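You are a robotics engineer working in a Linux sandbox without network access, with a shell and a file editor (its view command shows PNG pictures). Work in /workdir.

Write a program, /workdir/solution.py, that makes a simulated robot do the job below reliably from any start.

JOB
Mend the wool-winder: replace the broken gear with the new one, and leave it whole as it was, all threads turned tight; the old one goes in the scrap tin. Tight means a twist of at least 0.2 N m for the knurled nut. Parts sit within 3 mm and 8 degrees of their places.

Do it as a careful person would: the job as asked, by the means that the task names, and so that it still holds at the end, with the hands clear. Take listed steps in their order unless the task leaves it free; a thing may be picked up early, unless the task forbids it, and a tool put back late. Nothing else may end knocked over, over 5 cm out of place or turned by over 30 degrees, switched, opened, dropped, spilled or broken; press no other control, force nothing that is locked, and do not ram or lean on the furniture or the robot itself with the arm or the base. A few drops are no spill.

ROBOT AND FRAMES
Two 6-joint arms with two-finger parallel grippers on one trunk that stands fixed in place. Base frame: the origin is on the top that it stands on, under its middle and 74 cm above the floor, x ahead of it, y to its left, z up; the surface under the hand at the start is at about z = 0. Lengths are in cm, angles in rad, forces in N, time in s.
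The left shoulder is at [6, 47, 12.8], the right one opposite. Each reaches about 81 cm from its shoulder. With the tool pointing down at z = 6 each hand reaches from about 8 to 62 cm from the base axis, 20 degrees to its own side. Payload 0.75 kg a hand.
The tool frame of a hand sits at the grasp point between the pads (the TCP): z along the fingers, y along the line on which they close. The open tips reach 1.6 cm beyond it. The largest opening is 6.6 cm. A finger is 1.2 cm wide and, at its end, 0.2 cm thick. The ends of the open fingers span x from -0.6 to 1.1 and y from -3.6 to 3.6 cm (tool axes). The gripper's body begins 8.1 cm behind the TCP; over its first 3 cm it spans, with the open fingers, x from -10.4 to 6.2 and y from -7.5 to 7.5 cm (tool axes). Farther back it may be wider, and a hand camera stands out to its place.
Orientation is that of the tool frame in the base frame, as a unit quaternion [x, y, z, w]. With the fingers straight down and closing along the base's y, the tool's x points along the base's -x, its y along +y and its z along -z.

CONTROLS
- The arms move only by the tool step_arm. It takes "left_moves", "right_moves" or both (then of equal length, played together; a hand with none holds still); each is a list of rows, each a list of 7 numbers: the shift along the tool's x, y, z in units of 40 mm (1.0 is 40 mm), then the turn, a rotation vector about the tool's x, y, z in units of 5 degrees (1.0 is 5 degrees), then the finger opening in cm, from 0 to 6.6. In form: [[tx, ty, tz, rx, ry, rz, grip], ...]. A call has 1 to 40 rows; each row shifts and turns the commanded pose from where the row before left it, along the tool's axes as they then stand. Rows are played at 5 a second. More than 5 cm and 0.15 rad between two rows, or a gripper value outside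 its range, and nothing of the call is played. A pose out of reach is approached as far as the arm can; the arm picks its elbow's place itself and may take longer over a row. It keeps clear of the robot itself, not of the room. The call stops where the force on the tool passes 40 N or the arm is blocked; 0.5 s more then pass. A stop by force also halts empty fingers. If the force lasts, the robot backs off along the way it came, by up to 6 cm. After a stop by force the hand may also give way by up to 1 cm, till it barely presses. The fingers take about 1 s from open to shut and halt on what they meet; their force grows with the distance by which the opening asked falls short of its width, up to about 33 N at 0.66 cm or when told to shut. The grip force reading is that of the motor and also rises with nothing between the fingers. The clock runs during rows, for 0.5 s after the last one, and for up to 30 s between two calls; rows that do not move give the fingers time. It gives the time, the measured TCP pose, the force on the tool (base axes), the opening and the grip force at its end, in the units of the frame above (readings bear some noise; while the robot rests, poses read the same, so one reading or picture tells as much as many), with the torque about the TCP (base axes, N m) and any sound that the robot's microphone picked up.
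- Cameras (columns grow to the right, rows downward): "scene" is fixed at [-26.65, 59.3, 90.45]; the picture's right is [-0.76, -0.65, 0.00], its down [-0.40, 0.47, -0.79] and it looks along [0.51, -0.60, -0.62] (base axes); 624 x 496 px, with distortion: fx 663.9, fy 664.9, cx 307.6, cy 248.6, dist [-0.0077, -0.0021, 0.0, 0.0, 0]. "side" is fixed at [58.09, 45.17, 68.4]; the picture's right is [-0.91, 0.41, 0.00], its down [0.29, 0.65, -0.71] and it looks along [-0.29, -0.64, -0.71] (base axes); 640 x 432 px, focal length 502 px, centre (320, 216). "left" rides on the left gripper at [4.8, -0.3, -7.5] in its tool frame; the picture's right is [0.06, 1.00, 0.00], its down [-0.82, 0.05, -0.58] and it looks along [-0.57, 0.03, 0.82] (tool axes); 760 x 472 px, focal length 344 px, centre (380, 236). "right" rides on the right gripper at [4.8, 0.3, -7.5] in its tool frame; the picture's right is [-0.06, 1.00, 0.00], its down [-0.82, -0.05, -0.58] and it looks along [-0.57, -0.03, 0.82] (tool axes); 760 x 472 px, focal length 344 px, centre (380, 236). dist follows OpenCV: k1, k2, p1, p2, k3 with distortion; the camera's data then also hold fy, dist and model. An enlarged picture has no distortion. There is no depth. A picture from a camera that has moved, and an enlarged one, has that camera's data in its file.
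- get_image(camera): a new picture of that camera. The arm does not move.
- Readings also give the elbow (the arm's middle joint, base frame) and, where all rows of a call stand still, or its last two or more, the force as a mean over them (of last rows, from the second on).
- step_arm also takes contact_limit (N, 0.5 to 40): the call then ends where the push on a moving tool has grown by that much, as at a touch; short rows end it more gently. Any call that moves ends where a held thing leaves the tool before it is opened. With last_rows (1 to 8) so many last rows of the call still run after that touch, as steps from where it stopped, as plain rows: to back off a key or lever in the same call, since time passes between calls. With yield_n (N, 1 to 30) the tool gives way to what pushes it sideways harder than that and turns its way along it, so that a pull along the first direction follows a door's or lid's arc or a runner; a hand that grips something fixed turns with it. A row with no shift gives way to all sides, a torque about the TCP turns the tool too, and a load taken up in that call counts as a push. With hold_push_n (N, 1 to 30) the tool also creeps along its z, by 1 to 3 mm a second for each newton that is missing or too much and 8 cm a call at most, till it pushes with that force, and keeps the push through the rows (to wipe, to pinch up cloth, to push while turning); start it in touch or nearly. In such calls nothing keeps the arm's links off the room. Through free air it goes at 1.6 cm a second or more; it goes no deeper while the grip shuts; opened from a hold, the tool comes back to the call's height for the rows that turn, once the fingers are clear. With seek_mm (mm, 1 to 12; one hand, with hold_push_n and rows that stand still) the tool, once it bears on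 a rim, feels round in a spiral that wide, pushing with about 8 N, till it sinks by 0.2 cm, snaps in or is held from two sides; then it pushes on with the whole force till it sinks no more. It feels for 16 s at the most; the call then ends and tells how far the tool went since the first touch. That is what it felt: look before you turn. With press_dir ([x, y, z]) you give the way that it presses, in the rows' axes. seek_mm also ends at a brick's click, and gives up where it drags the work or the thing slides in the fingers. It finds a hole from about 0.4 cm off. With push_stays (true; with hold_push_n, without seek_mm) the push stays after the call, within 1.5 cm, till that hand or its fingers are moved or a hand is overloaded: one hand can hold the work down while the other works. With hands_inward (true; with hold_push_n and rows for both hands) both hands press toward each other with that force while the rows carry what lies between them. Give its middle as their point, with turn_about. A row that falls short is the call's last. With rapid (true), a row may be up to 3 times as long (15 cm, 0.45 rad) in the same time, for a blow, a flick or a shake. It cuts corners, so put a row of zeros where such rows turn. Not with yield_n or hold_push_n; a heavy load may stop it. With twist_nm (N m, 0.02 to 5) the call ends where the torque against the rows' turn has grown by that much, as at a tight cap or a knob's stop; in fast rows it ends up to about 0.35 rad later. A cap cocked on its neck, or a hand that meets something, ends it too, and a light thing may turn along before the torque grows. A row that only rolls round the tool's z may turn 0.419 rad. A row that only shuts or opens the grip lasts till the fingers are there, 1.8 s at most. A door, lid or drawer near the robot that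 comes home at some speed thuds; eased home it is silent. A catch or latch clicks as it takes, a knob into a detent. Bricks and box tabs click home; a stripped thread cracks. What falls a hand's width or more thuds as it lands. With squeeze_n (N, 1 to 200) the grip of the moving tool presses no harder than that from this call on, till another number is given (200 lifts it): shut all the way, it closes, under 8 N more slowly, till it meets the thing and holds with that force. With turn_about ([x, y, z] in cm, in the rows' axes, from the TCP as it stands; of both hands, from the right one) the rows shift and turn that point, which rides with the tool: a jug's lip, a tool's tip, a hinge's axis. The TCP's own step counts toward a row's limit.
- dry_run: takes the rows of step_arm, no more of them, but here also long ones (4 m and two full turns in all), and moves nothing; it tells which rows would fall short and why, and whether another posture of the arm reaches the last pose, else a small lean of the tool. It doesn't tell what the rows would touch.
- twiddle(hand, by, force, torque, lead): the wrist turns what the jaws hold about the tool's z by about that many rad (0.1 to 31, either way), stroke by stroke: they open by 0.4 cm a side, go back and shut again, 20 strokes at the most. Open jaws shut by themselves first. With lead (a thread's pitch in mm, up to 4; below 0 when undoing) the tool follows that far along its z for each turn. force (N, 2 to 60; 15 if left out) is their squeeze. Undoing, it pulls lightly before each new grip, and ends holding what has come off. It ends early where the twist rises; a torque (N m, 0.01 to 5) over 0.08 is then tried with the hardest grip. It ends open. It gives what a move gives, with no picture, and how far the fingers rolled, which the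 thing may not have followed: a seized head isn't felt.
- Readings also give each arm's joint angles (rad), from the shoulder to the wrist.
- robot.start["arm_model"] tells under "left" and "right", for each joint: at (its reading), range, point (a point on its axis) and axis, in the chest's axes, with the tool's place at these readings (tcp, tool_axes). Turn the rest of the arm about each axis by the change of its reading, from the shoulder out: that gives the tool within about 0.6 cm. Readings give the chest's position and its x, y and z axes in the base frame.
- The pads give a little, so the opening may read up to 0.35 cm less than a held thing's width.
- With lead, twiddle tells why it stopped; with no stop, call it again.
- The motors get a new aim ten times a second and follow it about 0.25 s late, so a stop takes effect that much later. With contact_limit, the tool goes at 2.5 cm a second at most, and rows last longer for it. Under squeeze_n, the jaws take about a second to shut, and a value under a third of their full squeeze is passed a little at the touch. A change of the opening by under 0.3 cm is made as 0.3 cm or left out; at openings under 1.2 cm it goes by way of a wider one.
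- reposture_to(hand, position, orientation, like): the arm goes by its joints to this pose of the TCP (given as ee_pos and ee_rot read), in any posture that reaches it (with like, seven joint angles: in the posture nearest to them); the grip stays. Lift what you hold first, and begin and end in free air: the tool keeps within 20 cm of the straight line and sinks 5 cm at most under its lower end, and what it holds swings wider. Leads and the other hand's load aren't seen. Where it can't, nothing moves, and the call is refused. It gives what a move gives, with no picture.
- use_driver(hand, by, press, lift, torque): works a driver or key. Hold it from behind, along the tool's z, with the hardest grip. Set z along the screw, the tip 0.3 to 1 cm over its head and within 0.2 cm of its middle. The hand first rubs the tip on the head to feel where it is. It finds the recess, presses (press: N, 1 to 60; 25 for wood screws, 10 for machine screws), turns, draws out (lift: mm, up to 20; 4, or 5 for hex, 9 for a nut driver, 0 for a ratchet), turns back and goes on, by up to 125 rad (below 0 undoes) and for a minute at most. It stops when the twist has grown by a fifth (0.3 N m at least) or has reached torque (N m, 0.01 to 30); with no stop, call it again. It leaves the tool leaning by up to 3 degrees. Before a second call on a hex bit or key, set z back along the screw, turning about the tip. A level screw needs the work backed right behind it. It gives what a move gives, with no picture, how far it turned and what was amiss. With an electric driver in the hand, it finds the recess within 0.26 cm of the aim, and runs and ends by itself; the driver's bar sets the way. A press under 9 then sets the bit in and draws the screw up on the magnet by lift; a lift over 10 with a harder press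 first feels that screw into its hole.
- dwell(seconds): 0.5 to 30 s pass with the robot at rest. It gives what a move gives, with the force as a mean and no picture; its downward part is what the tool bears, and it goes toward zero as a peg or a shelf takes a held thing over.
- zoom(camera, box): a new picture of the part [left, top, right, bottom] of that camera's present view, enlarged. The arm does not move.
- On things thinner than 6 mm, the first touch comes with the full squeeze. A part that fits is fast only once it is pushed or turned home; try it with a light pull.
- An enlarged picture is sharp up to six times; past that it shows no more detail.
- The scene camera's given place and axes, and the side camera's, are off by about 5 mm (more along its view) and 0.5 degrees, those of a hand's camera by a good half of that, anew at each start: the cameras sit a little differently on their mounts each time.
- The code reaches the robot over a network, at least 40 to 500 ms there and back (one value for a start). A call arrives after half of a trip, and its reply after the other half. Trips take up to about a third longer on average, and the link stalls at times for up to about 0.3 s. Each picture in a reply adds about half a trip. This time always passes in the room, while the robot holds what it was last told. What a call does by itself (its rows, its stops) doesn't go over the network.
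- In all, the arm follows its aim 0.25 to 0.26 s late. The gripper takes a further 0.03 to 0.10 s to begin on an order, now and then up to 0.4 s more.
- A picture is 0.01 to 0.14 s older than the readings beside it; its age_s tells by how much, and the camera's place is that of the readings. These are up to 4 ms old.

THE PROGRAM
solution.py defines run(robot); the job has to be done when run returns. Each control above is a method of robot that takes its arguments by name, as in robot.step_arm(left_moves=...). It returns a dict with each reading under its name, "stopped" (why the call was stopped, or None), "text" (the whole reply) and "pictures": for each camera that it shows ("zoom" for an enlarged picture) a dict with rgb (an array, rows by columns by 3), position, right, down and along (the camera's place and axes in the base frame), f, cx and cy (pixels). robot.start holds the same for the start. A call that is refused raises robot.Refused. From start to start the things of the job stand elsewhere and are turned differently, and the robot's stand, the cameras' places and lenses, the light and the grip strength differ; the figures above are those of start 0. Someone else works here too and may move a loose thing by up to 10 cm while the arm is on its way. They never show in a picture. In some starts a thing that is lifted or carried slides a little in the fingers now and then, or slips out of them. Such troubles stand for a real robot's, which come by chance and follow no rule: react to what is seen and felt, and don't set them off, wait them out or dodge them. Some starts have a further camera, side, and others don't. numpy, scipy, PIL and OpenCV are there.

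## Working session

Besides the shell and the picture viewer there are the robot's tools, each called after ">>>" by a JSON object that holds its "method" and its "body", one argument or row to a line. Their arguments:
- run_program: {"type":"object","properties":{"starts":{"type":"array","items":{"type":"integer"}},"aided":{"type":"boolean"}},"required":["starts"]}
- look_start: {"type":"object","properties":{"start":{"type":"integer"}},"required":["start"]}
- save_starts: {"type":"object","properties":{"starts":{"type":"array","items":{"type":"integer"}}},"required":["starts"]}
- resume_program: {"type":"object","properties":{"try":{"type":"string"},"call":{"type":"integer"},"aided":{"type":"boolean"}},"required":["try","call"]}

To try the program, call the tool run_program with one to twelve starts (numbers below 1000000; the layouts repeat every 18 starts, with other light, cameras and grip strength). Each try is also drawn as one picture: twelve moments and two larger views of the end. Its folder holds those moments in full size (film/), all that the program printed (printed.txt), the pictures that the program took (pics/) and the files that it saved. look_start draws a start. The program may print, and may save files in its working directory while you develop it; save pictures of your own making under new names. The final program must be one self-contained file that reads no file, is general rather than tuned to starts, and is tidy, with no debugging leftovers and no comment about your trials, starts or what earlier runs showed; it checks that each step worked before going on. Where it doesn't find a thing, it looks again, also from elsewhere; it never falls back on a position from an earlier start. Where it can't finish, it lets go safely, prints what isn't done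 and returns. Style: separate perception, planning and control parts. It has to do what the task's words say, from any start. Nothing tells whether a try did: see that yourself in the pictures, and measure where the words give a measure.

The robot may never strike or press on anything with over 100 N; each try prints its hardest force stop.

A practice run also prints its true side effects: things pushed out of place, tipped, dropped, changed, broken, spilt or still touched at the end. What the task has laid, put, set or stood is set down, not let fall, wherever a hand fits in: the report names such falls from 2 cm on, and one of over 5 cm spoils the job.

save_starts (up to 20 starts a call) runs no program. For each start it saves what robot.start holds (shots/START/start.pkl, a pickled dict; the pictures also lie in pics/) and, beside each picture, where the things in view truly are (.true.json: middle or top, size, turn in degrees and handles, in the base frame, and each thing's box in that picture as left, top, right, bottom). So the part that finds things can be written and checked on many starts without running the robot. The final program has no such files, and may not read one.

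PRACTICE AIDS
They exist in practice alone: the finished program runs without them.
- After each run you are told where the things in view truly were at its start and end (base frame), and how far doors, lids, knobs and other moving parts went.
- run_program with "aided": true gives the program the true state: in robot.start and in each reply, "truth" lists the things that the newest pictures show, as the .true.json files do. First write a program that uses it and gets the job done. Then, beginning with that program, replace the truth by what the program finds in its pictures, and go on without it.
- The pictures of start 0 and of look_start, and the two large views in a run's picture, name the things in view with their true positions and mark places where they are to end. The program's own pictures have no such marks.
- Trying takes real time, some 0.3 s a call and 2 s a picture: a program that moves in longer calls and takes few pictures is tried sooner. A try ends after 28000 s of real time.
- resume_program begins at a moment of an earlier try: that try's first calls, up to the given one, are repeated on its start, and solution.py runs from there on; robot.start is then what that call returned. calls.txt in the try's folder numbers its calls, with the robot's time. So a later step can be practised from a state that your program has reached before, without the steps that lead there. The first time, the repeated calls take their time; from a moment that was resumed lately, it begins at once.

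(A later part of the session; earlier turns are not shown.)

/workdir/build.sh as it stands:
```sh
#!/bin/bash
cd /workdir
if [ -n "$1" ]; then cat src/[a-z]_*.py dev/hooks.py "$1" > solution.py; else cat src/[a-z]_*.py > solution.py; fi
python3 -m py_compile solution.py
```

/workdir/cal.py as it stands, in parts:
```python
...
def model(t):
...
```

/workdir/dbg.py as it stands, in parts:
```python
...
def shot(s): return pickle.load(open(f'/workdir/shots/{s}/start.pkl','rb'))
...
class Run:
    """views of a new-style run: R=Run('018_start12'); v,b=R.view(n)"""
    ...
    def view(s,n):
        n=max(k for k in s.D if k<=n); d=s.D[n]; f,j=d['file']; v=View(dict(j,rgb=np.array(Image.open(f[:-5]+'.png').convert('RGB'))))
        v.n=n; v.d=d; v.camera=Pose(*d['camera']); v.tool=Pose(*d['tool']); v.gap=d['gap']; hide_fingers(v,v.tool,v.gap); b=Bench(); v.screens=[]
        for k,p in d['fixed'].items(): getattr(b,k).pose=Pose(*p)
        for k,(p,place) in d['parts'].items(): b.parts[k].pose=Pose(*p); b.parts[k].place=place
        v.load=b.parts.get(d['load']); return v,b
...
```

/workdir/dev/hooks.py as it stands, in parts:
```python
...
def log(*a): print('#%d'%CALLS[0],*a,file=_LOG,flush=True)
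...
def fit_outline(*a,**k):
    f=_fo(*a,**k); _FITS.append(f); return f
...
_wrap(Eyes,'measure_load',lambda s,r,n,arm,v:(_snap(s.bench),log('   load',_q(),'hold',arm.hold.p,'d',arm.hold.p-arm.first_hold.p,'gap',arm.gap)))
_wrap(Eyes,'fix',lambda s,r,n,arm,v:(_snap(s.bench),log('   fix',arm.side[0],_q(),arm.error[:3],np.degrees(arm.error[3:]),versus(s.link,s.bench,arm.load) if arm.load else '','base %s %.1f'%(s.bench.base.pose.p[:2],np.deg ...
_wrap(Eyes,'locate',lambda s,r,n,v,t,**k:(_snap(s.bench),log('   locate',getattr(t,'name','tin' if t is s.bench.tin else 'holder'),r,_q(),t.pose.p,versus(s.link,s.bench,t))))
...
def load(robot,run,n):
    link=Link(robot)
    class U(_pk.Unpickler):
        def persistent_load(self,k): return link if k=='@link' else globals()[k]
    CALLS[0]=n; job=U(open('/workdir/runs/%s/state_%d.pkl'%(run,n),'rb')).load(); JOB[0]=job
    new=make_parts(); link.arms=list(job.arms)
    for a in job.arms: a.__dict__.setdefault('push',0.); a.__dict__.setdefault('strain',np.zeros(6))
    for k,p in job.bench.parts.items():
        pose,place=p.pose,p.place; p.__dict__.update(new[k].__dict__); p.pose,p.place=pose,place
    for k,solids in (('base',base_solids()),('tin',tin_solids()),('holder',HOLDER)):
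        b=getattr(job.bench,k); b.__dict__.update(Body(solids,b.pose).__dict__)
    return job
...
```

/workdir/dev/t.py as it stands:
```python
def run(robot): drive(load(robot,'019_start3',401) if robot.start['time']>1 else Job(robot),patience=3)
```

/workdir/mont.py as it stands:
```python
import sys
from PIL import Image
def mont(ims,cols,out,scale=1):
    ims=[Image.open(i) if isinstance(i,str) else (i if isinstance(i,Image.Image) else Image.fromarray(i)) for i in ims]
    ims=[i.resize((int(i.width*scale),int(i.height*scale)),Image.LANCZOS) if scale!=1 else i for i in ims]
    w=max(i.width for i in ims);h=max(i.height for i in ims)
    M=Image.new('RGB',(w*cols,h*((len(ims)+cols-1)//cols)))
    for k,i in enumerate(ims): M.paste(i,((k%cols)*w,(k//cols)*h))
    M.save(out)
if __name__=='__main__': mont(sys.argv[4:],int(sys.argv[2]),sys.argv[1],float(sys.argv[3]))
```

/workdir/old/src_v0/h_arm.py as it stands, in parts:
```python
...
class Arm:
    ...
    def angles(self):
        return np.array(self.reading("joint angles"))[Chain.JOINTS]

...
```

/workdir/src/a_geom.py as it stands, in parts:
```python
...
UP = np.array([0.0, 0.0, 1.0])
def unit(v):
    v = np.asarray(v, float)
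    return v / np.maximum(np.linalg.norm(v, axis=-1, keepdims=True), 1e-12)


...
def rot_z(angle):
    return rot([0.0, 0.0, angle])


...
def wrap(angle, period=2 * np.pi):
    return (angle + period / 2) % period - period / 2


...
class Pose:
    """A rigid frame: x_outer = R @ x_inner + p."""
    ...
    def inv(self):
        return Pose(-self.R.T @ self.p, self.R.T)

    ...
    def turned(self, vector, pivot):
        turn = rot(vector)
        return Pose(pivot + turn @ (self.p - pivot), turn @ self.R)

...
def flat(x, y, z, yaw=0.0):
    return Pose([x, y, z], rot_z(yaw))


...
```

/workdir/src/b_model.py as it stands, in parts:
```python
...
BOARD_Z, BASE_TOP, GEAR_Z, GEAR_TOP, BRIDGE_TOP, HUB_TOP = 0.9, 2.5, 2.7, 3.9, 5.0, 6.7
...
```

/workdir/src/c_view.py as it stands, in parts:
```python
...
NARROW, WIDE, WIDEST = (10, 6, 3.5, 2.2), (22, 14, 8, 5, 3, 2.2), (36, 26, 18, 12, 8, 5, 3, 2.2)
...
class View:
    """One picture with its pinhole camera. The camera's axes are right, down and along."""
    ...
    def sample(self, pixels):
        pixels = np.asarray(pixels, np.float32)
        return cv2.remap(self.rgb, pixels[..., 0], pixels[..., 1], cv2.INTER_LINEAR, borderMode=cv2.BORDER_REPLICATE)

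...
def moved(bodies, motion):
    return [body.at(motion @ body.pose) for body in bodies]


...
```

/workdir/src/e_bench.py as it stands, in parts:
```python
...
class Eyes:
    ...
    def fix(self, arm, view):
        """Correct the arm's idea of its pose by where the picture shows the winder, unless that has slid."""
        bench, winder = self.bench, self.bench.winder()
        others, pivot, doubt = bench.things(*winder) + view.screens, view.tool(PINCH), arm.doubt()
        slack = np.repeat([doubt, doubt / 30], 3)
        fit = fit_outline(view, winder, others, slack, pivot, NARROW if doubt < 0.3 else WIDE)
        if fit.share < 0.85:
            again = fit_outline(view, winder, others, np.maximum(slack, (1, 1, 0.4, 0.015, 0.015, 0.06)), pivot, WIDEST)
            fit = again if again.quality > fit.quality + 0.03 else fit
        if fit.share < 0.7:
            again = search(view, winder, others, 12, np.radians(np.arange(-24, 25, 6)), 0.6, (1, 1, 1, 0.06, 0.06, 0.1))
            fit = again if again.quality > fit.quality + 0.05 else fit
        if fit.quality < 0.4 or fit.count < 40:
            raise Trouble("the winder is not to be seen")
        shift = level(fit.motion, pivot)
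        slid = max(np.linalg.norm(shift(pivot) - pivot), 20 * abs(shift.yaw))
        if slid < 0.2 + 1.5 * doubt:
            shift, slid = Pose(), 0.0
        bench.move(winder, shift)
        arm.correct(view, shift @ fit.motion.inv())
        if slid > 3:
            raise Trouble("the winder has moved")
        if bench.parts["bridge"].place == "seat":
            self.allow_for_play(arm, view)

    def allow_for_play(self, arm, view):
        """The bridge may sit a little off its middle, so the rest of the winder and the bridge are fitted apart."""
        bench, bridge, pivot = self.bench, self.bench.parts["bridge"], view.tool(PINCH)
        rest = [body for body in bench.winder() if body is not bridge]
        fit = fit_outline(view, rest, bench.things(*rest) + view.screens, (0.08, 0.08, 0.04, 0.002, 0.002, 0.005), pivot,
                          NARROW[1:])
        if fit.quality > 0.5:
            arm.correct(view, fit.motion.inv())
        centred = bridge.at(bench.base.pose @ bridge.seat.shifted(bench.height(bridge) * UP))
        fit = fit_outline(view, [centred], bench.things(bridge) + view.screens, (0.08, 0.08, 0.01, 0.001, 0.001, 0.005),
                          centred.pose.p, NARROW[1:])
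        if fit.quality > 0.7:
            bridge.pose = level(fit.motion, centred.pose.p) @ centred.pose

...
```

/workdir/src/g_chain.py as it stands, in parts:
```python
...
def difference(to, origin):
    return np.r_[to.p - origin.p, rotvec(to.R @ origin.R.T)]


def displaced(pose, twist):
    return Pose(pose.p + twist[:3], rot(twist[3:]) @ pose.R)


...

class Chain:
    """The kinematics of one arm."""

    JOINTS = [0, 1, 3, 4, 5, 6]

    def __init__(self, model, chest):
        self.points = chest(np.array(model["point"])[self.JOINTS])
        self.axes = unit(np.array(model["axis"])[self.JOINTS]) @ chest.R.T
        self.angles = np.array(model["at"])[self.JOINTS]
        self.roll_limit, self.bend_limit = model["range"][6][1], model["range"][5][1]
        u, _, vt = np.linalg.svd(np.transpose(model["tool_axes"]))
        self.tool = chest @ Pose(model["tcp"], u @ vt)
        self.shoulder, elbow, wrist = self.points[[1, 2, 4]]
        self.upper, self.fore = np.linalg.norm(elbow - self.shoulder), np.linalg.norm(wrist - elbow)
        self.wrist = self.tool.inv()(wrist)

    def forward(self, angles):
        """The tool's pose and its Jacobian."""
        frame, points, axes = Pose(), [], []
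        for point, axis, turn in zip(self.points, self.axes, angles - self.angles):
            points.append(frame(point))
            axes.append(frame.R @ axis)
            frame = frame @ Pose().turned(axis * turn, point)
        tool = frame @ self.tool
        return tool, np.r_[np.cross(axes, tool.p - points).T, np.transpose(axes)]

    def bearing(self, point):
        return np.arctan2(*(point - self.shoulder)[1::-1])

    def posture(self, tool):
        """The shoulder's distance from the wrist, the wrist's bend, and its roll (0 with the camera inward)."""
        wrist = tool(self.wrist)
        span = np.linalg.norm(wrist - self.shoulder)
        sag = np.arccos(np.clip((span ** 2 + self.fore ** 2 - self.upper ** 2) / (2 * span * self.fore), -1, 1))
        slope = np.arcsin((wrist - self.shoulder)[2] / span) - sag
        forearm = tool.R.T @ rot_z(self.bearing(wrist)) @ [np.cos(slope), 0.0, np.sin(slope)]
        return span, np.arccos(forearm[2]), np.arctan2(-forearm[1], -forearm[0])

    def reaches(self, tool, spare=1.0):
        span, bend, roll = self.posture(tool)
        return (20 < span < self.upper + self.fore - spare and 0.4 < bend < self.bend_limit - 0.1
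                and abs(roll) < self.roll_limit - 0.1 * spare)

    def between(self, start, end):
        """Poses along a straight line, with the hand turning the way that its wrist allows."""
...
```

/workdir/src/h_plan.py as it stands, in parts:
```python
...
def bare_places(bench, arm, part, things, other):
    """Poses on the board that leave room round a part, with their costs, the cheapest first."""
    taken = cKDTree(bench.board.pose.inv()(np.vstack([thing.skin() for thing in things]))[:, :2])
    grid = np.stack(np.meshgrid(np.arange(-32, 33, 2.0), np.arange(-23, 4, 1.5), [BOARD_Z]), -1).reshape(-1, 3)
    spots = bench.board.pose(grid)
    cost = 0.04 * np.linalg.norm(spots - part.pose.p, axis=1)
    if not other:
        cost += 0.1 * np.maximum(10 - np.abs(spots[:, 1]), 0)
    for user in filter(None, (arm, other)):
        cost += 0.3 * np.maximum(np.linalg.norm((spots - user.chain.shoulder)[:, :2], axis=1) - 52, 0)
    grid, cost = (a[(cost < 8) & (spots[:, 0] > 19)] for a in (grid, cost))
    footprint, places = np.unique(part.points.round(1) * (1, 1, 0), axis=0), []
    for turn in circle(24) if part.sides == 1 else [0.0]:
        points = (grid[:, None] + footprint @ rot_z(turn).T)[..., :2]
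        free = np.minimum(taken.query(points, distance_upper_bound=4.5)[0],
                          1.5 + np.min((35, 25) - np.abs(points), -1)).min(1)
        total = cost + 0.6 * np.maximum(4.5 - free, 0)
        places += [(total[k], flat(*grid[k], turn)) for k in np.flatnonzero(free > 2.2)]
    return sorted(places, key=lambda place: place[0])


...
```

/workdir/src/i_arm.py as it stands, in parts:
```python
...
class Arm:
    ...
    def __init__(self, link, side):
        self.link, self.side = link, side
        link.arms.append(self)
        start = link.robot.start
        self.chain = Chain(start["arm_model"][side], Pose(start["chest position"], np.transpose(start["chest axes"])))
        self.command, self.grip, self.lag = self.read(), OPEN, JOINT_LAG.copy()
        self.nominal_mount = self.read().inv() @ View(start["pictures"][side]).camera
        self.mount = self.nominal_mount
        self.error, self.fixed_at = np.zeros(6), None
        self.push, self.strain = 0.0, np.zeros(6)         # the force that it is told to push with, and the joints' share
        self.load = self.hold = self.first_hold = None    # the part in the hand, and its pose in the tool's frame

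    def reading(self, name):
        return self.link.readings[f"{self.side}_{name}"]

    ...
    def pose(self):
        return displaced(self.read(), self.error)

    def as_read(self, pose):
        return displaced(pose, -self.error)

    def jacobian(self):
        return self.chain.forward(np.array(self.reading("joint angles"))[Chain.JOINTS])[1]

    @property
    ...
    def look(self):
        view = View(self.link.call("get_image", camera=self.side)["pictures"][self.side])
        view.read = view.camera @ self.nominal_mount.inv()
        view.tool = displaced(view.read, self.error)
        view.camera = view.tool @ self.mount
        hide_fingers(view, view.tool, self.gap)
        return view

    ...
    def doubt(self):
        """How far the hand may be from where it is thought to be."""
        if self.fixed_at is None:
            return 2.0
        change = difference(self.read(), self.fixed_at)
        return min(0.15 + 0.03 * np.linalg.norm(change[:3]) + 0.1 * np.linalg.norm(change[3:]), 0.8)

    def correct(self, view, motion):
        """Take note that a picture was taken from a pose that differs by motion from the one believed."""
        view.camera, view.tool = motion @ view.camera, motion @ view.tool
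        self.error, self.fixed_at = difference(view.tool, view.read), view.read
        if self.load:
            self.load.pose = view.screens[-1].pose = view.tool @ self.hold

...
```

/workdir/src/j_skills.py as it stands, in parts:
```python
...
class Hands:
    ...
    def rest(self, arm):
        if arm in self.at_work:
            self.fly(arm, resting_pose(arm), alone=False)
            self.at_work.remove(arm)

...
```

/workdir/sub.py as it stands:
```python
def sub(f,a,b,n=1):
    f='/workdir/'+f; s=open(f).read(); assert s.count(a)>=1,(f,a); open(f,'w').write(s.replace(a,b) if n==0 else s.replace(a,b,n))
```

```bash
cd /workdir && cat > t6.py <<'E'
from dbg import *
import re
def ik(ch,pose,q=None):
    span,bend,roll=ch.posture(pose); q=ch.angles.copy()
    for p in ch.between(ch.tool,pose):
        for _ in range(4):
            t,J=ch.forward(q); q=q+np.linalg.solve(J,difference(p,t))
    return q,J
def data(run,start):
    S=shot(start); R=Run(run); out={'left':[],'right':[]}
    L=open(R.dir+'/log.txt').read()
    for m in re.finditer(r'#(\d+)    fix (.) \[([\d.]+)/(\d+)',L):
        n=int(m[1])
        if n not in R.D or float(m[3])<.88 or int(m[4])<200: continue
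        d=R.D[n]; side=d['side']; f,j=d['file']; cam=View(dict(j,rgb=np.zeros((8,8,3)))).camera
        nominal=Pose(S[side+'_ee_pos'],Rotation.from_quat(S[side+'_ee_rot']).as_matrix()).inv()@View(S['pictures'][side]).camera
        read=cam@nominal.inv(); T={t['name']:t for t in d['truth'] if 'centre' in t}
        if 'winder base' not in T: continue
        ch=Chain(S['arm_model'][side],Pose(S['chest position'],np.transpose(S['chest axes'])))
        W=flat(*T['winder base']['centre'][:2],0,np.radians(T['winder base']['yaw']))
        if 'large gear' in T and 'small gear' in T:
            dd=np.array(T['small gear']['centre'])-T['large gear']['centre']; W=W@flat(0,0,0,np.clip(wrap(np.arctan2(dd[1],dd[0])-W.yaw),-.008,.008))
        tool=W@Pose(*d['fixed']['base']).inv()@Pose(*d['tool'])
        q,J=ik(ch,read); out[side].append((n,q,J,difference(tool,read),read))
    return out
for run,s in (('019_start3',3),('019_start4',4),('019_start9',9),('018_start12',12)):
    for side,D in data(run,s).items():
        if len(D)<3: continue
        w=np.array([1,1,1,30,30,30.]); A=np.vstack([d[2]*w[:,None] for d in D]); b=np.concatenate([d[3]*w for d in D])
        x=np.linalg.lstsq(A,b,rcond=None)[0]; print(run,side,len(D),'offsets deg',np.degrees(x))
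        last=None
        for n,q,J,e,read in D:
            if last is None or np.abs(q-last)[:5].max()>.12:
                r=e-J@x; print('   ',n,q,'err',e[:3],np.degrees(e[3:]),'res',r[:3],np.degrees(r[3:])); last=q
E
python3 t6.py
```

```text
019_start3 left 37 offsets deg [-0.97  0.33 -0.49  0.7   1.52  7.65]
    7 [ 0.85 -0.26  1.98  0.    1.42 -0.  ] err [ 0.23  0.47 -0.01] [0.22 1.25 8.4 ] res [ 0.25  0.11 -0.1 ] [-0.33 -0.21 -0.32]
    15 [ 1.01  0.07  1.66 -0.02  1.4  -0.61] err [0.19 0.56 0.04] [0.37 1.09 8.66] res [0.01 0.09 0.01] [-0.3  -0.17 -0.1 ]
    113 [ 0.39 -0.28  2.09  0.46  1.36 -0.19] err [0.15 0.16 0.13] [1.26 4.51 7.08] res [ 0.18 -0.05 -0.1 ] [ 0.27  0.05 -0.3 ]
    116 [ 0.45 -0.28  2.24  0.49  1.14 -0.21] err [0.17 0.11 0.04] [0.71 5.07 7.18] res [ 0.18 -0.06 -0.16] [ 0.16  0.41 -0.29]
    119 [ 0.51 -0.22  2.3   0.52  1.   -0.22] err [0.14 0.16 0.04] [0.63 5.08 7.24] res [ 0.11  0.01 -0.13] [ 0.09  0.39 -0.32]
    198 [ 0.74 -0.27  2.27 -0.04  1.1  -2.89] err [ 0.03  0.4  -0.03] [0.25 1.39 9.02] res [ 0.09  0.04 -0.09] [0.15 0.03 0.06]
    226 [ 0.73 -0.21  2.34 -0.01  0.98 -2.81] err [ 0.03  0.4  -0.03] [0.49 1.5  9.36] res [ 0.07  0.06 -0.09] [0.22 0.   0.36]
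    245 [ 0.73 -0.26  2.27 -0.02  1.11 -0.92] err [-0.01  0.36  0.03] [0.2  1.32 9.18] res [ 0.05  0.02 -0.05] [-0.05 -0.14  0.24]
    294 [ 1.06  0.3   1.62 -0.03  1.23 -2.93] err [0.35 0.61 0.12] [0.68 0.95 9.26] res [0.06 0.11 0.12] [-0.08 -0.09  0.36]
    308 [ 1.07  0.3   1.72 -0.02  1.1  -2.8 ] err [0.22 0.53 0.05] [0.8  1.42 9.39] res [-0.07  0.04  0.07] [0.11 0.14 0.44]
    378 [ 0.99  0.08  1.95 -0.03  1.09 -0.66] err [0.2  0.4  0.05] [0.31 1.37 8.72] res [ 0.03 -0.05  0.03] [-0.25  0.14 -0.25]
019_start3 right 8 offsets deg [ 0.37 -0.04  0.57 -0.88 -0.88  0.06]
    57 [ 1.16  0.71  0.78  0.11  1.46 -0.49] err [-0.1   0.26 -0.27] [-0.05 -0.91 -0.09] res [-0.08  0.13  0.01] [-0.01  0.01 -0.25]
    94 [ 1.17  0.78  0.75  0.3   1.1  -0.55] err [-0.12  0.12 -0.3 ] [ 0.04 -0.94 -0.1 ] res [-0.04  0.   -0.01] [ 0.1  -0.05 -0.13]
    159 [ 1.48  0.63  1.35 -1.11  0.58 -0.15] err [-0.5   0.03 -0.13] [-0.55 -0.46  1.23] res [ 0.05 -0.11  0.07] [-0.39 -0.02 -0.19]
    162 [ 1.45  0.76  1.19 -1.07  0.56 -0.2 ] err [-0.52  0.19 -0.16] [-0.49 -0.6   1.52] res [0.04 0.03 0.02] [-0.35 -0.11  0.14]
019_start4 right 4 offsets deg [ 0.2  -0.7   0.74  1.91 -1.79 -0.66]
    14 [ 0.97  0.14  1.58 -0.05  1.45 -0.42] err [-0.46  0.67 -0.02] [2.54 0.57 0.66] res [ 0.06  0.   -0.07] [ 0.04 -0.03 -0.01]
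    44 [ 0.84 -0.08  1.95 -0.05  1.32 -0.55] err [-0.49  0.69  0.05] [2.49 0.25 0.4 ] res [-0.07  0.01  0.09] [-0.04  0.    0.  ]
019_start9 left 22 offsets deg [-0.33 -1.    0.98  2.01 -1.63  0.94]
    7 [ 1.09  0.42  1.12  0.    1.6  -0.  ] err [-0.24 -0.22  0.3 ] [-2.13  0.99  1.65] res [ 0.07  0.1  -0.02] [ 0.26 -0.05  0.44]
    82 [1.12 0.69 0.85 0.02 1.43 2.85] err [-0.24 -0.18  0.48] [-2.6   1.37  1.67] res [-0.01  0.19 -0.05] [-0.19  0.12  0.45]
    137 [1.13 0.62 0.99 0.01 1.36 2.84] err [-0.27 -0.19  0.51] [-2.68  1.31  1.7 ] res [-0.03  0.15  0.01] [-0.27  0.06  0.34]
    188 [1.03 0.14 1.77 0.14 0.87 2.65] err [-0.27 -0.12  0.48] [-2.82  1.09  2.4 ] res [-0.13  0.06  0.03] [-0.41  0.04  0.3 ]
    246 [ 1.06  0.28  1.66 -0.04  1.25 -2.83] err [-0.28 -0.32  0.23] [-2.5   0.85  1.77] res [ 0.06 -0.03  0.03] [-0.12  0.06 -0.15]
019_start9 right 17 offsets deg [ 0.38 -0.65  0.86  0.65 -1.98  0.98]
    10 [ 1.13  0.61  0.8  -0.    1.72 -0.  ] err [-0.39  0.63  0.09] [ 1.88 -0.08 -0.6 ] res [-0.05  0.03 -0.06] [-0.    0.09 -0.11]
    14 [ 1.04  0.45  1.12 -0.02  1.61 -0.72] err [-0.36  0.59  0.01] [ 1.91 -0.29 -0.6 ] res [-0.07  0.03 -0.07] [ 0.05  0.07 -0.05]
    44 [ 0.9   0.22  1.53 -0.02  1.4  -0.86] err [-0.28  0.56  0.05] [ 1.76 -0.53 -0.65] res [-0.07  0.03  0.03] [-0.03  0.09  0.02]
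    102 [ 0.59  0.12  2.01  0.79  0.92 -0.08] err [0.11 0.13 0.12] [ 0.35 -0.71 -1.9 ] res [ 0.03 -0.04  0.05] [-0.01 -0.19  0.03]
    156 [ 0.7   0.21  2.02  0.87  0.78 -0.1 ] err [0.09 0.09 0.18] [ 0.17 -0.52 -1.96] res [-0.01 -0.    0.1 ] [-0.08 -0.02  0.03]
    201 [0.91 0.21 1.7  0.66 0.85 1.91] err [-0.03  0.28  0.29] [ 1.2 -0.3 -1.9] res [0.   0.04 0.02] [ 0.11 -0.24 -0.16]
    207 [0.95 0.36 1.67 0.66 0.77 1.92] err [-0.02  0.32  0.25] [ 1.   -0.51 -1.73] res [ 0.    0.08 -0.03] [-0.02 -0.32  0.05]
    320 [ 1.    0.33  1.45 -0.01  1.31  2.83] err [-0.33  0.44  0.06] [ 1.74 -0.33 -0.91] res [-0.04 -0.09 -0.03] [-0.13  0.05 -0.2 ]
018_start12 left 5 offsets deg [-1.21  0.51 -0.69  0.81  3.02  0.01]
    79 [1.14 0.71 0.81 0.05 1.38 2.77] err [ 0.53  1.03 -0.32] [2.19 1.89 1.03] res [-0.01 -0.08  0.02] [-0.05 -0.04  0.01]
    125 [1.02 0.22 1.65 0.22 0.85 2.55] err [ 0.33  0.84 -0.36] [1.87 2.37 0.8 ] res [ 0.04  0.03 -0.01] [ 0.02  0.09 -0.02]
018_start12 right 11 offsets deg [ 0.39  0.9  -1.11 -2.04  1.6  -2.97]
    10 [ 1.14  0.65  0.73 -0.01  1.75  0.  ] err [ 0.39 -0.2  -0.05] [-1.71 -1.05  2.95] res [0.16 0.11 0.2 ] [ 0.42  0.19 -0.02]
    14 [ 1.03  0.39  1.2   0.03  1.54 -0.58] err [ 0.39 -0.25 -0.13] [-1.78 -1.04  3.44] res [0.1  0.02 0.06] [0.42 0.09 0.  ]
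    44 [ 0.89  0.16  1.63  0.04  1.33 -0.71] err [ 0.35 -0.28 -0.11] [-1.96 -0.83  3.91] res [ 0.04 -0.   -0.01] [ 0.33 -0.04  0.05]
    91 [ 0.59  0.03  2.14  0.87  0.78 -0.  ] err [-0.24  0.07 -0.35] [-1.62 -1.2   4.65] res [ 0.03 -0.03 -0.05] [-0.4   0.56 -0.19]
    138 [0.86 0.17 1.83 0.67 0.74 2.01] err [-0.21  0.   -0.45] [-1.66 -2.29  4.94] res [ 0.02 -0.05 -0.  ] [ 0.01 -0.02  0.47]
```

```bash
cd /workdir
cat > t7.py <<'E'
from dbg import *
S=shot(3)
for side in ('left','right'):
    ch=Chain(S['arm_model'][side],Pose(S['chest position'],np.transpose(S['chest axes'])))
    print(ch.points,ch.axes,ch.angles)
    for q in ([.9,.2,1.6,.4,1.2,-2.],[1.1,.5,1.,-.8,.7,1.]):
        tool,J=ch.forward(np.array(q)); wrist=tool(ch.wrist); span=np.linalg.norm(wrist-ch.shoulder)
        sag = np.arccos(np.clip((span ** 2 + ch.fore ** 2 - ch.upper ** 2) / (2 * span * ch.fore), -1, 1))
        slope = np.arcsin((wrist - ch.shoulder)[2] / span) - sag; H=rot_z(ch.bearing(wrist)); fa=H@[np.cos(slope),0,np.sin(slope)]
        axes=np.array([UP,H[:,1],H[:,1],fa,unit(np.cross(fa,tool.R[:,2])),tool.R[:,2]]); pts=np.array([ch.shoulder,ch.shoulder,wrist-ch.fore*fa,wrist,wrist,wrist])
        K=np.r_[np.cross(axes,tool.p-pts).T,axes.T]; s=np.sign(np.sum(K*J,0)); print(side,s,np.abs(K*s-J).max())
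E
python3 t7.py
```

```text
[[ 6.   46.99  7.99]
 [ 6.   46.99 12.79]
 [ 6.88 46.35 43.36]
 [21.63 35.61 51.54]
 [29.   30.23 55.63]
 [28.93 30.31 45.16]] [[ 0.    0.   -1.  ]
 [ 0.59  0.81  0.  ]
 [ 0.59  0.81  0.  ]
 [-0.74  0.54 -0.41]
 [ 0.59  0.81  0.  ]
 [ 0.01 -0.01  1.  ]] [ 0.63 -0.16  1.31 -0.    2.    0.63]
left [-1.  1.  1. -1.  1. -1.] 0.007982950356426377
left [-1.  1.  1. -1.  1. -1.] 0.018621730974542672
[[  6.   -47.01   7.99]
 [  6.   -47.01  12.79]
 [  9.86 -47.    43.13]
 [ 29.78 -46.97  41.29]
 [ 39.73 -46.96  40.37]
 [ 39.61 -46.97  29.9 ]] [[ 0.    0.    1.  ]
 [-0.    1.    0.  ]
 [-0.    1.    0.  ]
 [ 1.    0.   -0.09]
 [-0.    1.   -0.  ]
 [-0.01 -0.   -1.  ]] [ 0.   -0.07  1.73 -0.    1.49 -0.  ]
right [1. 1. 1. 1. 1. 1.] 0.013563283883039956
right [1. 1. 1. 1. 1. 1.] 0.012224059654192487
```

```bash
cd /workdir && cp -r src src_bak_021 && cat > ed.py <<'E'
exec(open('/workdir/sub.py').read())
s=open('src/g_chain.py').read()
a=s.index('class Chain:'); b=s.index('    def reaches(self')
s=s[:a]+'''class Chain:
    """The kinematics of one arm: waist, shoulder, elbow, forearm roll, wrist bend and wrist roll."""

    def __init__(self, model, chest):
        self.roll_limit, self.bend_limit = model["range"][6][1], model["range"][5][1]
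        u, _, vt = np.linalg.svd(np.transpose(model["tool_axes"]))
        self.shoulder, elbow, wrist = chest(np.array(model["point"])[[1, 3, 5]])
        self.upper, self.fore = np.linalg.norm(elbow - self.shoulder), np.linalg.norm(wrist - elbow)
        self.wrist = (chest @ Pose(model["tcp"], u @ vt)).inv()(wrist)

    def bearing(self, point):
        return np.arctan2(*(point - self.shoulder)[1::-1])

    def forearm(self, wrist):
        """The direction from the elbow to the wrist."""
        span, bearing = np.linalg.norm(wrist - self.shoulder), self.bearing(wrist)
        sag = np.arccos(np.clip((span ** 2 + self.fore ** 2 - self.upper ** 2) / (2 * span * self.fore), -1, 1))
        slope = np.arcsin((wrist - self.shoulder)[2] / span) - sag
        return np.array([np.cos(slope) * np.cos(bearing), np.cos(slope) * np.sin(bearing), np.sin(slope)])

    def jacobian(self, tool):
        """How the tool shifts and turns with each joint."""
        wrist = tool(self.wrist)
        forearm, across = self.forearm(wrist), rot_z(self.bearing(wrist))[:, 1]
        axes = np.array([UP, across, across, forearm, unit(np.cross(forearm, tool.R[:, 2])), tool.R[:, 2]])
        points = np.array([self.shoulder, self.shoulder, wrist - self.fore * forearm, wrist, wrist, wrist])
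        return np.r_[np.cross(axes, tool.p - points).T, axes.T]

    def posture(self, tool):
        """The shoulder's distance from the wrist, the wrist's bend, and its roll (0 with the camera inward)."""
        wrist = tool(self.wrist)
        forearm = tool.R.T @ self.forearm(wrist)
        return np.linalg.norm(wrist - self.shoulder), np.arccos(forearm[2]), np.arctan2(-forearm[1], -forearm[0])

'''+s[b:]
s=s.rstrip('\n')+'''


class Misreading:
    """How a hand's true pose differs from its reading: by an offset in each joint, and by a shift of the whole arm."""

    SPREAD = np.r_[np.radians([0.8, 0.7, 0.8, 1.5, 1.8, 3.5]), 0.6, 0.6, 0.2]
    NOISE = np.repeat([0.12, 0.005], 3)

    def __init__(self, chain):
        self.chain, self.samples, self.offsets, self.rest = chain, [], np.zeros(9), np.zeros(6)

    def basis(self, read):
        return np.c_[self.chain.jacobian(read), np.eye(6, 3)]

    def at(self, read):
        return self.basis(read) @ self.offsets + self.rest

    def learn(self, read, error, keep):
        """Take note of the error at a pose. Those that are kept also tell of the error at other poses."""
        if keep:
            self.samples = [sample for sample in self.samples if np.linalg.norm(sample[0].p - read.p) > 4
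                            or sample[0].R[:, 2] @ read.R[:, 2] < 0.99] + [(read, error)]
            rows = [self.basis(pose) / self.NOISE[:, None] for pose, _ in self.samples] + [np.diag(1 / self.SPREAD)]
            wanted = [known / self.NOISE for _, known in self.samples] + [np.zeros(9)]
            self.offsets = np.linalg.lstsq(np.vstack(rows), np.concatenate(wanted), rcond=None)[0]
        self.rest = error - self.basis(read) @ self.offsets


'''
open('src/g_chain.py','w').write(s)
sub('src/i_arm.py','''        self.error, self.fixed_at = np.zeros(6), None
''','''        self.misreading, self.fixed_at = Misreading(self.chain), None
''')
sub('src/i_arm.py','''        return displaced(self.read(), self.error)

    def as_read(self, pose):
        return displaced(pose, -self.error)

    def jacobian(self):
        return self.chain.forward(np.array(self.reading("joint angles"))[Chain.JOINTS])[1]
''','''        return self.as_true(self.read())

    def as_true(self, read):
        return displaced(read, self.misreading.at(read))

    def as_read(self, pose):
        return displaced(pose, -self.misreading.at(pose))

    def jacobian(self):
        return self.chain.jacobian(self.read())
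''')
sub('src/i_arm.py','view.tool = displaced(view.read, self.error)','view.tool = self.as_true(view.read)')
sub('src/i_arm.py','min(0.15 + 0.03 * np.linalg.norm(change[:3]) + 0.1 * np.linalg.norm(change[3:]), 0.8)','min(0.15 + 0.02 * np.linalg.norm(change[:3]) + 0.1 * np.linalg.norm(change[3:]), 0.6)')
sub('src/i_arm.py','def correct(self, view, motion):','def correct(self, view, motion, sure):')
sub('src/i_arm.py','''        self.error, self.fixed_at = difference(view.tool, view.read), view.read
''','''        self.misreading.learn(view.read, difference(view.tool, view.read), sure)
        self.fixed_at = view.read
''')
sub('src/e_bench.py','arm.correct(view, shift @ fit.motion.inv())','arm.correct(view, shift @ fit.motion.inv(), sure=fit.share > 0.82 and fit.count > 200)')
sub('src/e_bench.py','arm.correct(view, fit.motion.inv())','arm.correct(view, fit.motion.inv(), sure=False)')
sub('src/e_bench.py','''        if fit.share < 0.85:
            again = fit_outline(view, winder, others, np.maximum''','''        for rock in (0.03, -0.03) * (fit.count < 200 and fit.share < 0.9):
            start = fit.motion @ Pose().turned(rock * bench.base.pose.R[:, 0], bench.base.pose(BASE_TOP * UP))
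            again = fit_outline(view, moved(winder, start), others, slack, pivot, NARROW)
            again.motion = again.motion @ start
            fit = again if again.quality > fit.quality + 0.1 else fit
        if fit.share < 0.85:
            again = fit_outline(view, winder, others, np.maximum''')
sub('src/h_plan.py','''        total = cost + 0.6 * np.maximum(4.5 - free, 0)
        places += [(total[k], flat(*grid[k], turn)) for k in np.flatnonzero(free > 2.2)]''','''        total = cost + 0.6 * np.maximum(4.5 - free, 0) + 4 * np.maximum(2.2 - free, 0)
        places += [(total[k], flat(*grid[k], turn)) for k in np.flatnonzero(free > 1.2)]''')
sub('dev/hooks.py',"arm.error[:3],np.degrees(arm.error[3:])","arm.misreading.rest[:3],np.degrees(arm.misreading.rest[3:]),np.degrees(arm.misreading.offsets[:6]).round(1)")
sub('dev/hooks.py',"    for k,p in job.bench.parts.items():\n        pose,place","    for a in job.arms:\n        if 'error' in a.__dict__: a.misreading=Misreading(a.chain); a.misreading.learn(a.fixed_at,a.__dict__.pop('error'),True)\n    for k,p in job.bench.parts.items():\n        pose,place")
E
python3 ed.py && cat t2.py | head -50
```

```text
exec(open('dbg.py').read())
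class FR:
    def __init__(s,n): s.start=shot(n)
def sim(s,draw=None):
    W,B,tin,D=shot_layout(s); link=Link(FR(s)); arms=[Arm(link,'left'),Arm(link,'right')]; b=Bench()
    b.move(b.winder(),W@b.base.pose.inv()); b.move([b.board,b.rails,b.leaflet,b.holder,b.tin],B@b.board.pose.inv())
    g=b.parts['new gear']; g.pose=flat(*D['new gear']['centre'][:2],.9,np.radians(D['new gear']['yaw'])); g.place='board'
    out=[]; t0=time.time(); P=b.parts; reserve_room(b,arms)
    steps=[('cone','board'),('guide','holder'),('turntable','board'),('crank','board'),("crank's nut",'board'),("guide's nut",'board'),('bridge','board'),('broken gear','tin'),('new gear','seat'),('bridge','seat'),("crank's nut",'seat'),("guide's nut",'seat'),('guide','seat'),('crank','seat'),('turntable','seat'),('cone','seat')]
    for n,place in steps:
        p=P[n]
        for k in range(3):
            try: m=plan_move(b,arms,p,place)
            except Trouble as t: out.append('FAIL:'+n); break
            pitch=np.degrees(np.arccos(-m.grasp.R[2,2]))
            out.append(n[:2]+':'+m.arm.side[0]+('%d'%round(pitch) if pitch>1 else '')+('' if m.target.place==place else '*')+('' if not m.hold else '[u%.0f t%.0f]'%(W.inv()(m.hold(FINGER_END))[0],np.degrees(np.arccos(-m.hold.R[2,2])))))
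            p.pose=m.target.pose; p.place=m.target.place; b.reserved.pop(p,None)
            if p.place==place: break
        if n=='broken gear' and draw is not None:
            im=np.full((400,480,3),255,'uint8')
            for k,t in enumerate(b.things()+[b.board]):
                pts=t.skin(); pts=pts if t is not b.board else B(np.array([[x,y,0] for x in np.arange(-36,37,.5) for y in(-26,26)]+[[x,y,0] for x in(-36,36) for y in np.arange(-26,27,.5)]))
                for q in pts: cv2.circle(im,(int(240-q[1]*4.5),int(330-q[0]*4.5)),1,[(200,0,0),(0,150,0),(0,0,200),(150,150,0),(0,150,150),(150,0,150)][k%6],-1)
            cv2.putText(im,str(s),(5,20),0,.7,(0,0,0)); draw.append(im[60:320])
    print(s,' '.join(out),'%.0fs'%(time.time()-t0),flush=True)
ims=[]
for s in (map(int,sys.argv[1:]) if len(sys.argv)>1 else range(18)): sim(s,ims)
mont(ims,3,'v/a.png',1)
```

```bash
cd /workdir && python3 t2.py 3 9 && echo "def run(robot): drive(load(robot,'020_start3',487) if robot.start['time']>1 else Job(robot),patience=3)" > dev/t.py && ./build.sh dev/t.py && tail -3 runs/020_start3/calls.txt && grep -n "^ *48[5-9]" runs/020_start3/calls.txt; head -3 runs/020_start3/calls.txt
```

```text
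3 co:l gu:r11 tu:l[u11 t37] cr:l11[u-2 t57] cr:l gu:l br:l br:l ne:l23 br:l cr:l gu:l gu:r11 cr:l tu:l co:l 14s
9 co:r gu:r tu:l11[u11 t37] cr:l23[u-4 t37] cr:l gu:r br:r br:l ne:r br:r cr:l gu:r gu:r cr:l11 tu:l11 co:r 23s
872 921.7 s step_arm
873 921.8 s get_image
874 923.3 s step_arm
485:485 600.5 s step_arm
486:486 601.9 s step_arm
487:487 602.0 s get_image
488:488 606.6 s step_arm
489:489 606.7 s get_image
1 0.1 s get_image
2 3.2 s step_arm
3 3.4 s get_image
```

>>> {"method": "resume_program", "body": {
  "try": "020_start3",
  "call": 487,
  "aided": true
}}

```text
start 3: the program ran to its end; ended at 620 s after 13 calls; force stops 0; side effects: winder bridge is still touched; picture: runs/021_start3/film.png
truly, at the start (base frame, cm): winder base middle [26.2, 18.7, 3.5], turned -85.0 degrees; large gear middle [25.6, 25.7, 5.3], turned -85.0 degrees; small gear middle [26.4, 15.5, 5.3], turned -85.0 degrees; new gear middle [31.6, -12.0, 1.5], turned -142.0 degrees; bridge plate middle [26.2, 18.6, 4.6], turned -85.0 degrees; yarn guide middle [27.2, 6.4, 7.3], turned -85.0 degrees; winding cone middle [26.4, 15.5, 11.2], turned -85.0 degrees; knurled nut middle [25.2, 30.6, 5.6], turned -85.0 degrees; knurled nut middle [26.9, 10.6, 5.6], turned -85.0 degrees; push-on crank middle [25.4, 27.7, 8.5], turned -85.0 degrees; push-on turntable middle [26.4, 15.5, 8.7], turned -85.0 degrees; broken gear middle [26.2, 19.7, 3.3], turned -74.0 degrees; scrap tin top [41.3, 23.3, 1.3], turned -89.0 degrees; salon towel middle [29.1, -52.4, 3.1], its own corners [[24.0, -41.5, 0.3], [31.6, -53.4, 0.3], [25.6, -62.9, 0.3], [33.1, -44.4, 1.2]], 18% lying open; scrap tin middle [41.3, 23.3, 2.3], turned -89.0 degrees; small t-shirt middle [31.1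, 53.9, 3.2], its own corners (two of the hem, then the upper outer ends) [[23.2, 53.5, 0.1], [30.4, 54.3, 0.1], [36.0, 44.1, 0.1], [25.6, 61.6, 0.1]], the middle of its top edge [39.5, 51.7, 0.5], 20% lying open
truly, at the end (base frame, cm): winder base middle [26.2, 18.7, 3.5], turned -85.0 degrees; large gear middle [25.6, 25.8, 5.3], turned -85.0 degrees; small gear middle [26.4, 15.5, 5.3], turned -85.0 degrees; new gear middle [26.1, 19.7, 3.3], turned -164.0 degrees; bridge plate middle [26.4, 18.4, 10.2], turned -86.0 degrees; yarn guide middle [42.3, -19.2, 5.6], turned -149.0 degrees; winding cone middle [37.7, 13.0, 4.4], turned -45.0 degrees; knurled nut middle [43.6, 13.0, 1.6], turned -132.0 degrees; knurled nut middle [19.8, -6.6, 1.6], turned -66.0 degrees; push-on crank middle [38.0, 33.1, 2.7], turned -179.0 degrees; push-on turntable middle [23.1, -18.7, 2.9], turned -179.0 degrees; broken gear middle [41.6, 23.1, 1.9], turned -22.0 degrees; scrap tin top [41.4, 23.3, 1.3], turned -89.0 degrees; scrap tin middle [41.4, 23.3, 2.3], turned -89.0 degrees; salon towel middle [29.1, -52.4, 3.1], its own corners [[24.0, -41.5, 0.3], [31.6, -53.4, 0.3], [25.6, -62.9, 0.3], [33.1, -44.4, 1.2]], 18% lying open; winder board middle [41.1, 0.8, 1.7], turned -89.0 degrees
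ended at [('bridge', 'seat')] TypeError("can't multiply sequence by non-int of type 'numpy.bool'")
calls 500 recoveries 0
```

```bash
cd /workdir && python3 -c "
exec(open('/workdir/sub.py').read())
sub('src/e_bench.py','(0.03, -0.03) * (fit.count < 200 and fit.share < 0.9)','(0.03, -0.03) if fit.count < 200 and fit.share < 0.9 else ()')
" && ./build.sh dev/t.py; cut -c1-220 runs/021_start3/log.txt | head -30
```

```text
#487 STEP ('bridge', 'seat')
#487  take bridge from board left pitch 0 -> seat [26.16 19.    4.2 ]
#488    travel l [31.93 -0.38  5.31] top 9.7 miss [-0.2   0.15  0.63] t 606.5
#489    locate bridge True [1.00/298] [31.71 -0.3   0.86] est-true [ 0.   -0.06 -0.03] true_in_W [19.79  4.01  1.3 ] yaw 86/85 tilt 1/0
#492    settle 3 [-0.01  0.05  0.19] 0.7deg
#493    locate bridge True [1.00/296] [31.79 -0.36  0.87] est-true [ 0.07  0.   -0.02] true_in_W [19.79  4.01  1.3 ] yaw 86/85 tilt 0/0
#494    slide l -1.11 True 1 moved [ 0.12  0.02 -1.09] push 0 F [ 4.4 -9.1 -1.2] gap 4.91
#495    grip 0.0 3.12 32.8 [ 2.1 -5.1  0. ]
#497    slide l 1.60 True 2 moved [ 0.17 -0.28  1.65] push 0 F [-5.1 11.1 -4.5] gap 3.12
#498    load [0.99/272] hold [0.37 0.   1.75] d [0.   0.   0.02] gap 3.12
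#498  put bridge seat
#499    travel l [26.19 18.65 11.8 ] top 11.8 miss [ 0.11 -0.29 -0.21] t 619.3
#500    load [1.00/273] hold [0.37 0.01 1.75] d [0.   0.01 0.03] gap 3.12
#500 Traceback (most recent call last):
  File "solution.py", line 2063, in drive
    step=job.steps[0]; log('STEP',step); job.do_next_step(); save(job,str(step)); count-=1
                                         ~~~~~~~~~~~~~~~~^^
  File "solution.py", line 1922, in do_next_step
    self.insist(self.bring, self.bench.parts[name], goal)
    ~~~~~~~~~~~^^^^^^^^^^^^^^^^^^^^^^^^^^^^^^^^^^^^^^^^^^
  File "solution.py", line 1846, in insist
    return action(*arguments)
  File "solution.py", line 1914, in bring
    self.hands.put(move.arm, move.target)
    ~~~~~~~~~~~~~~^^^^^^^^^^^^^^^^^^^^^^^
  File "solution.py", line 1991, in g
    try: r=f(self,*a,**k)
           ~^^^^^^^^^^^^^
  File "solution.py", line 1706, in put
    self.line_up(arm, target.anchor, lambda: tool(target.clear + 0.5), ROUGH)
```

>>> {"method": "resume_program", "body": {
  "try": "020_start3",
  "call": 487,
  "aided": true
}}

```text
start 3: the program ran to its end; ended at 1092 s after 404 calls; force stops 0; side effects: winder nut1 is still touched; picture: runs/022_start3/film.png
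truly, at the start (base frame, cm): winder base middle [26.2, 18.7, 3.5], turned -85.0 degrees; large gear middle [25.6, 25.7, 5.3], turned -85.0 degrees; small gear middle [26.4, 15.5, 5.3], turned -85.0 degrees; new gear middle [31.6, -12.0, 1.5], turned -142.0 degrees; bridge plate middle [26.2, 18.6, 4.6], turned -85.0 degrees; yarn guide middle [27.2, 6.4, 7.3], turned -85.0 degrees; winding cone middle [26.4, 15.5, 11.2], turned -85.0 degrees; knurled nut middle [25.2, 30.6, 5.6], turned -85.0 degrees; knurled nut middle [26.9, 10.6, 5.6], turned -85.0 degrees; push-on crank middle [25.4, 27.7, 8.5], turned -85.0 degrees; push-on turntable middle [26.4, 15.5, 8.7], turned -85.0 degrees; broken gear middle [26.2, 19.7, 3.3], turned -74.0 degrees; scrap tin top [41.3, 23.3, 1.3], turned -89.0 degrees; salon towel middle [29.1, -52.4, 3.1], its own corners [[24.0, -41.5, 0.3], [31.6, -53.4, 0.3], [25.6, -62.9, 0.3], [33.1, -44.4, 1.2]], 18% lying open; scrap tin middle [41.3, 23.3, 2.3], turned -89.0 degrees; small t-shirt middle [31.1, 53.9, 3.2], its own corners (two of the hem, then the upper outer ends) [[23.2, 53.5, 0.1], [30.4, 54.3, 0.1], [36.0, 44.1, 0.1], [25.6, 61.6, 0.1]], the middle of its top edge [39.5, 51.7, 0.5], 20% lying open
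truly, at the end (base frame, cm): winder base middle [29.6, 16.5, 3.5], turned -80.0 degrees; large gear middle [28.4, 23.5, 5.3], turned -80.0 degrees; small gear middle [30.1, 13.4, 5.3], turned -80.0 degrees; new gear middle [29.4, 17.6, 3.3], turned -159.0 degrees; bridge plate middle [29.7, 16.5, 4.6], turned -81.0 degrees; yarn guide middle [42.3, -19.2, 5.6], turned -149.0 degrees; winding cone middle [37.7, 12.9, 4.4], turned -45.0 degrees; knurled nut middle [27.6, 28.3, 5.6], turned -52.0 degrees; knurled nut middle [31.0, 8.5, 5.6], turned -69.0 degrees; push-on crank middle [38.0, 33.0, 2.7], turned -179.0 degrees; push-on turntable middle [23.1, -18.7, 2.9], turned -179.0 degrees; broken gear middle [41.6, 23.1, 1.9], turned -22.0 degrees; scrap tin top [41.4, 23.2, 1.3], turned -89.0 degrees; winder board middle [41.1, 0.7, 1.7], turned -89.0 degrees; scrap tin middle [41.4, 23.2, 2.3], turned -89.0 degrees; salon towel middle [29.1, -52.4, 3.1], its own corners [[24.0, -41.5, 0.3], [31.6, -53.4, 0.3], [25.6, -62.9, 0.3], [33.1, -44.4, 1.2]], 18% lying open
Trouble: the fingers have missed the crank's nut.
Trouble: the fingers have missed the guide's nut.
Trouble: the fingers have missed the guide's nut.
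Trouble: the fingers have missed the guide's nut.
ended at [("guide's nut", 'tight')] KeyboardInterrupt()
calls 891 recoveries 4
```

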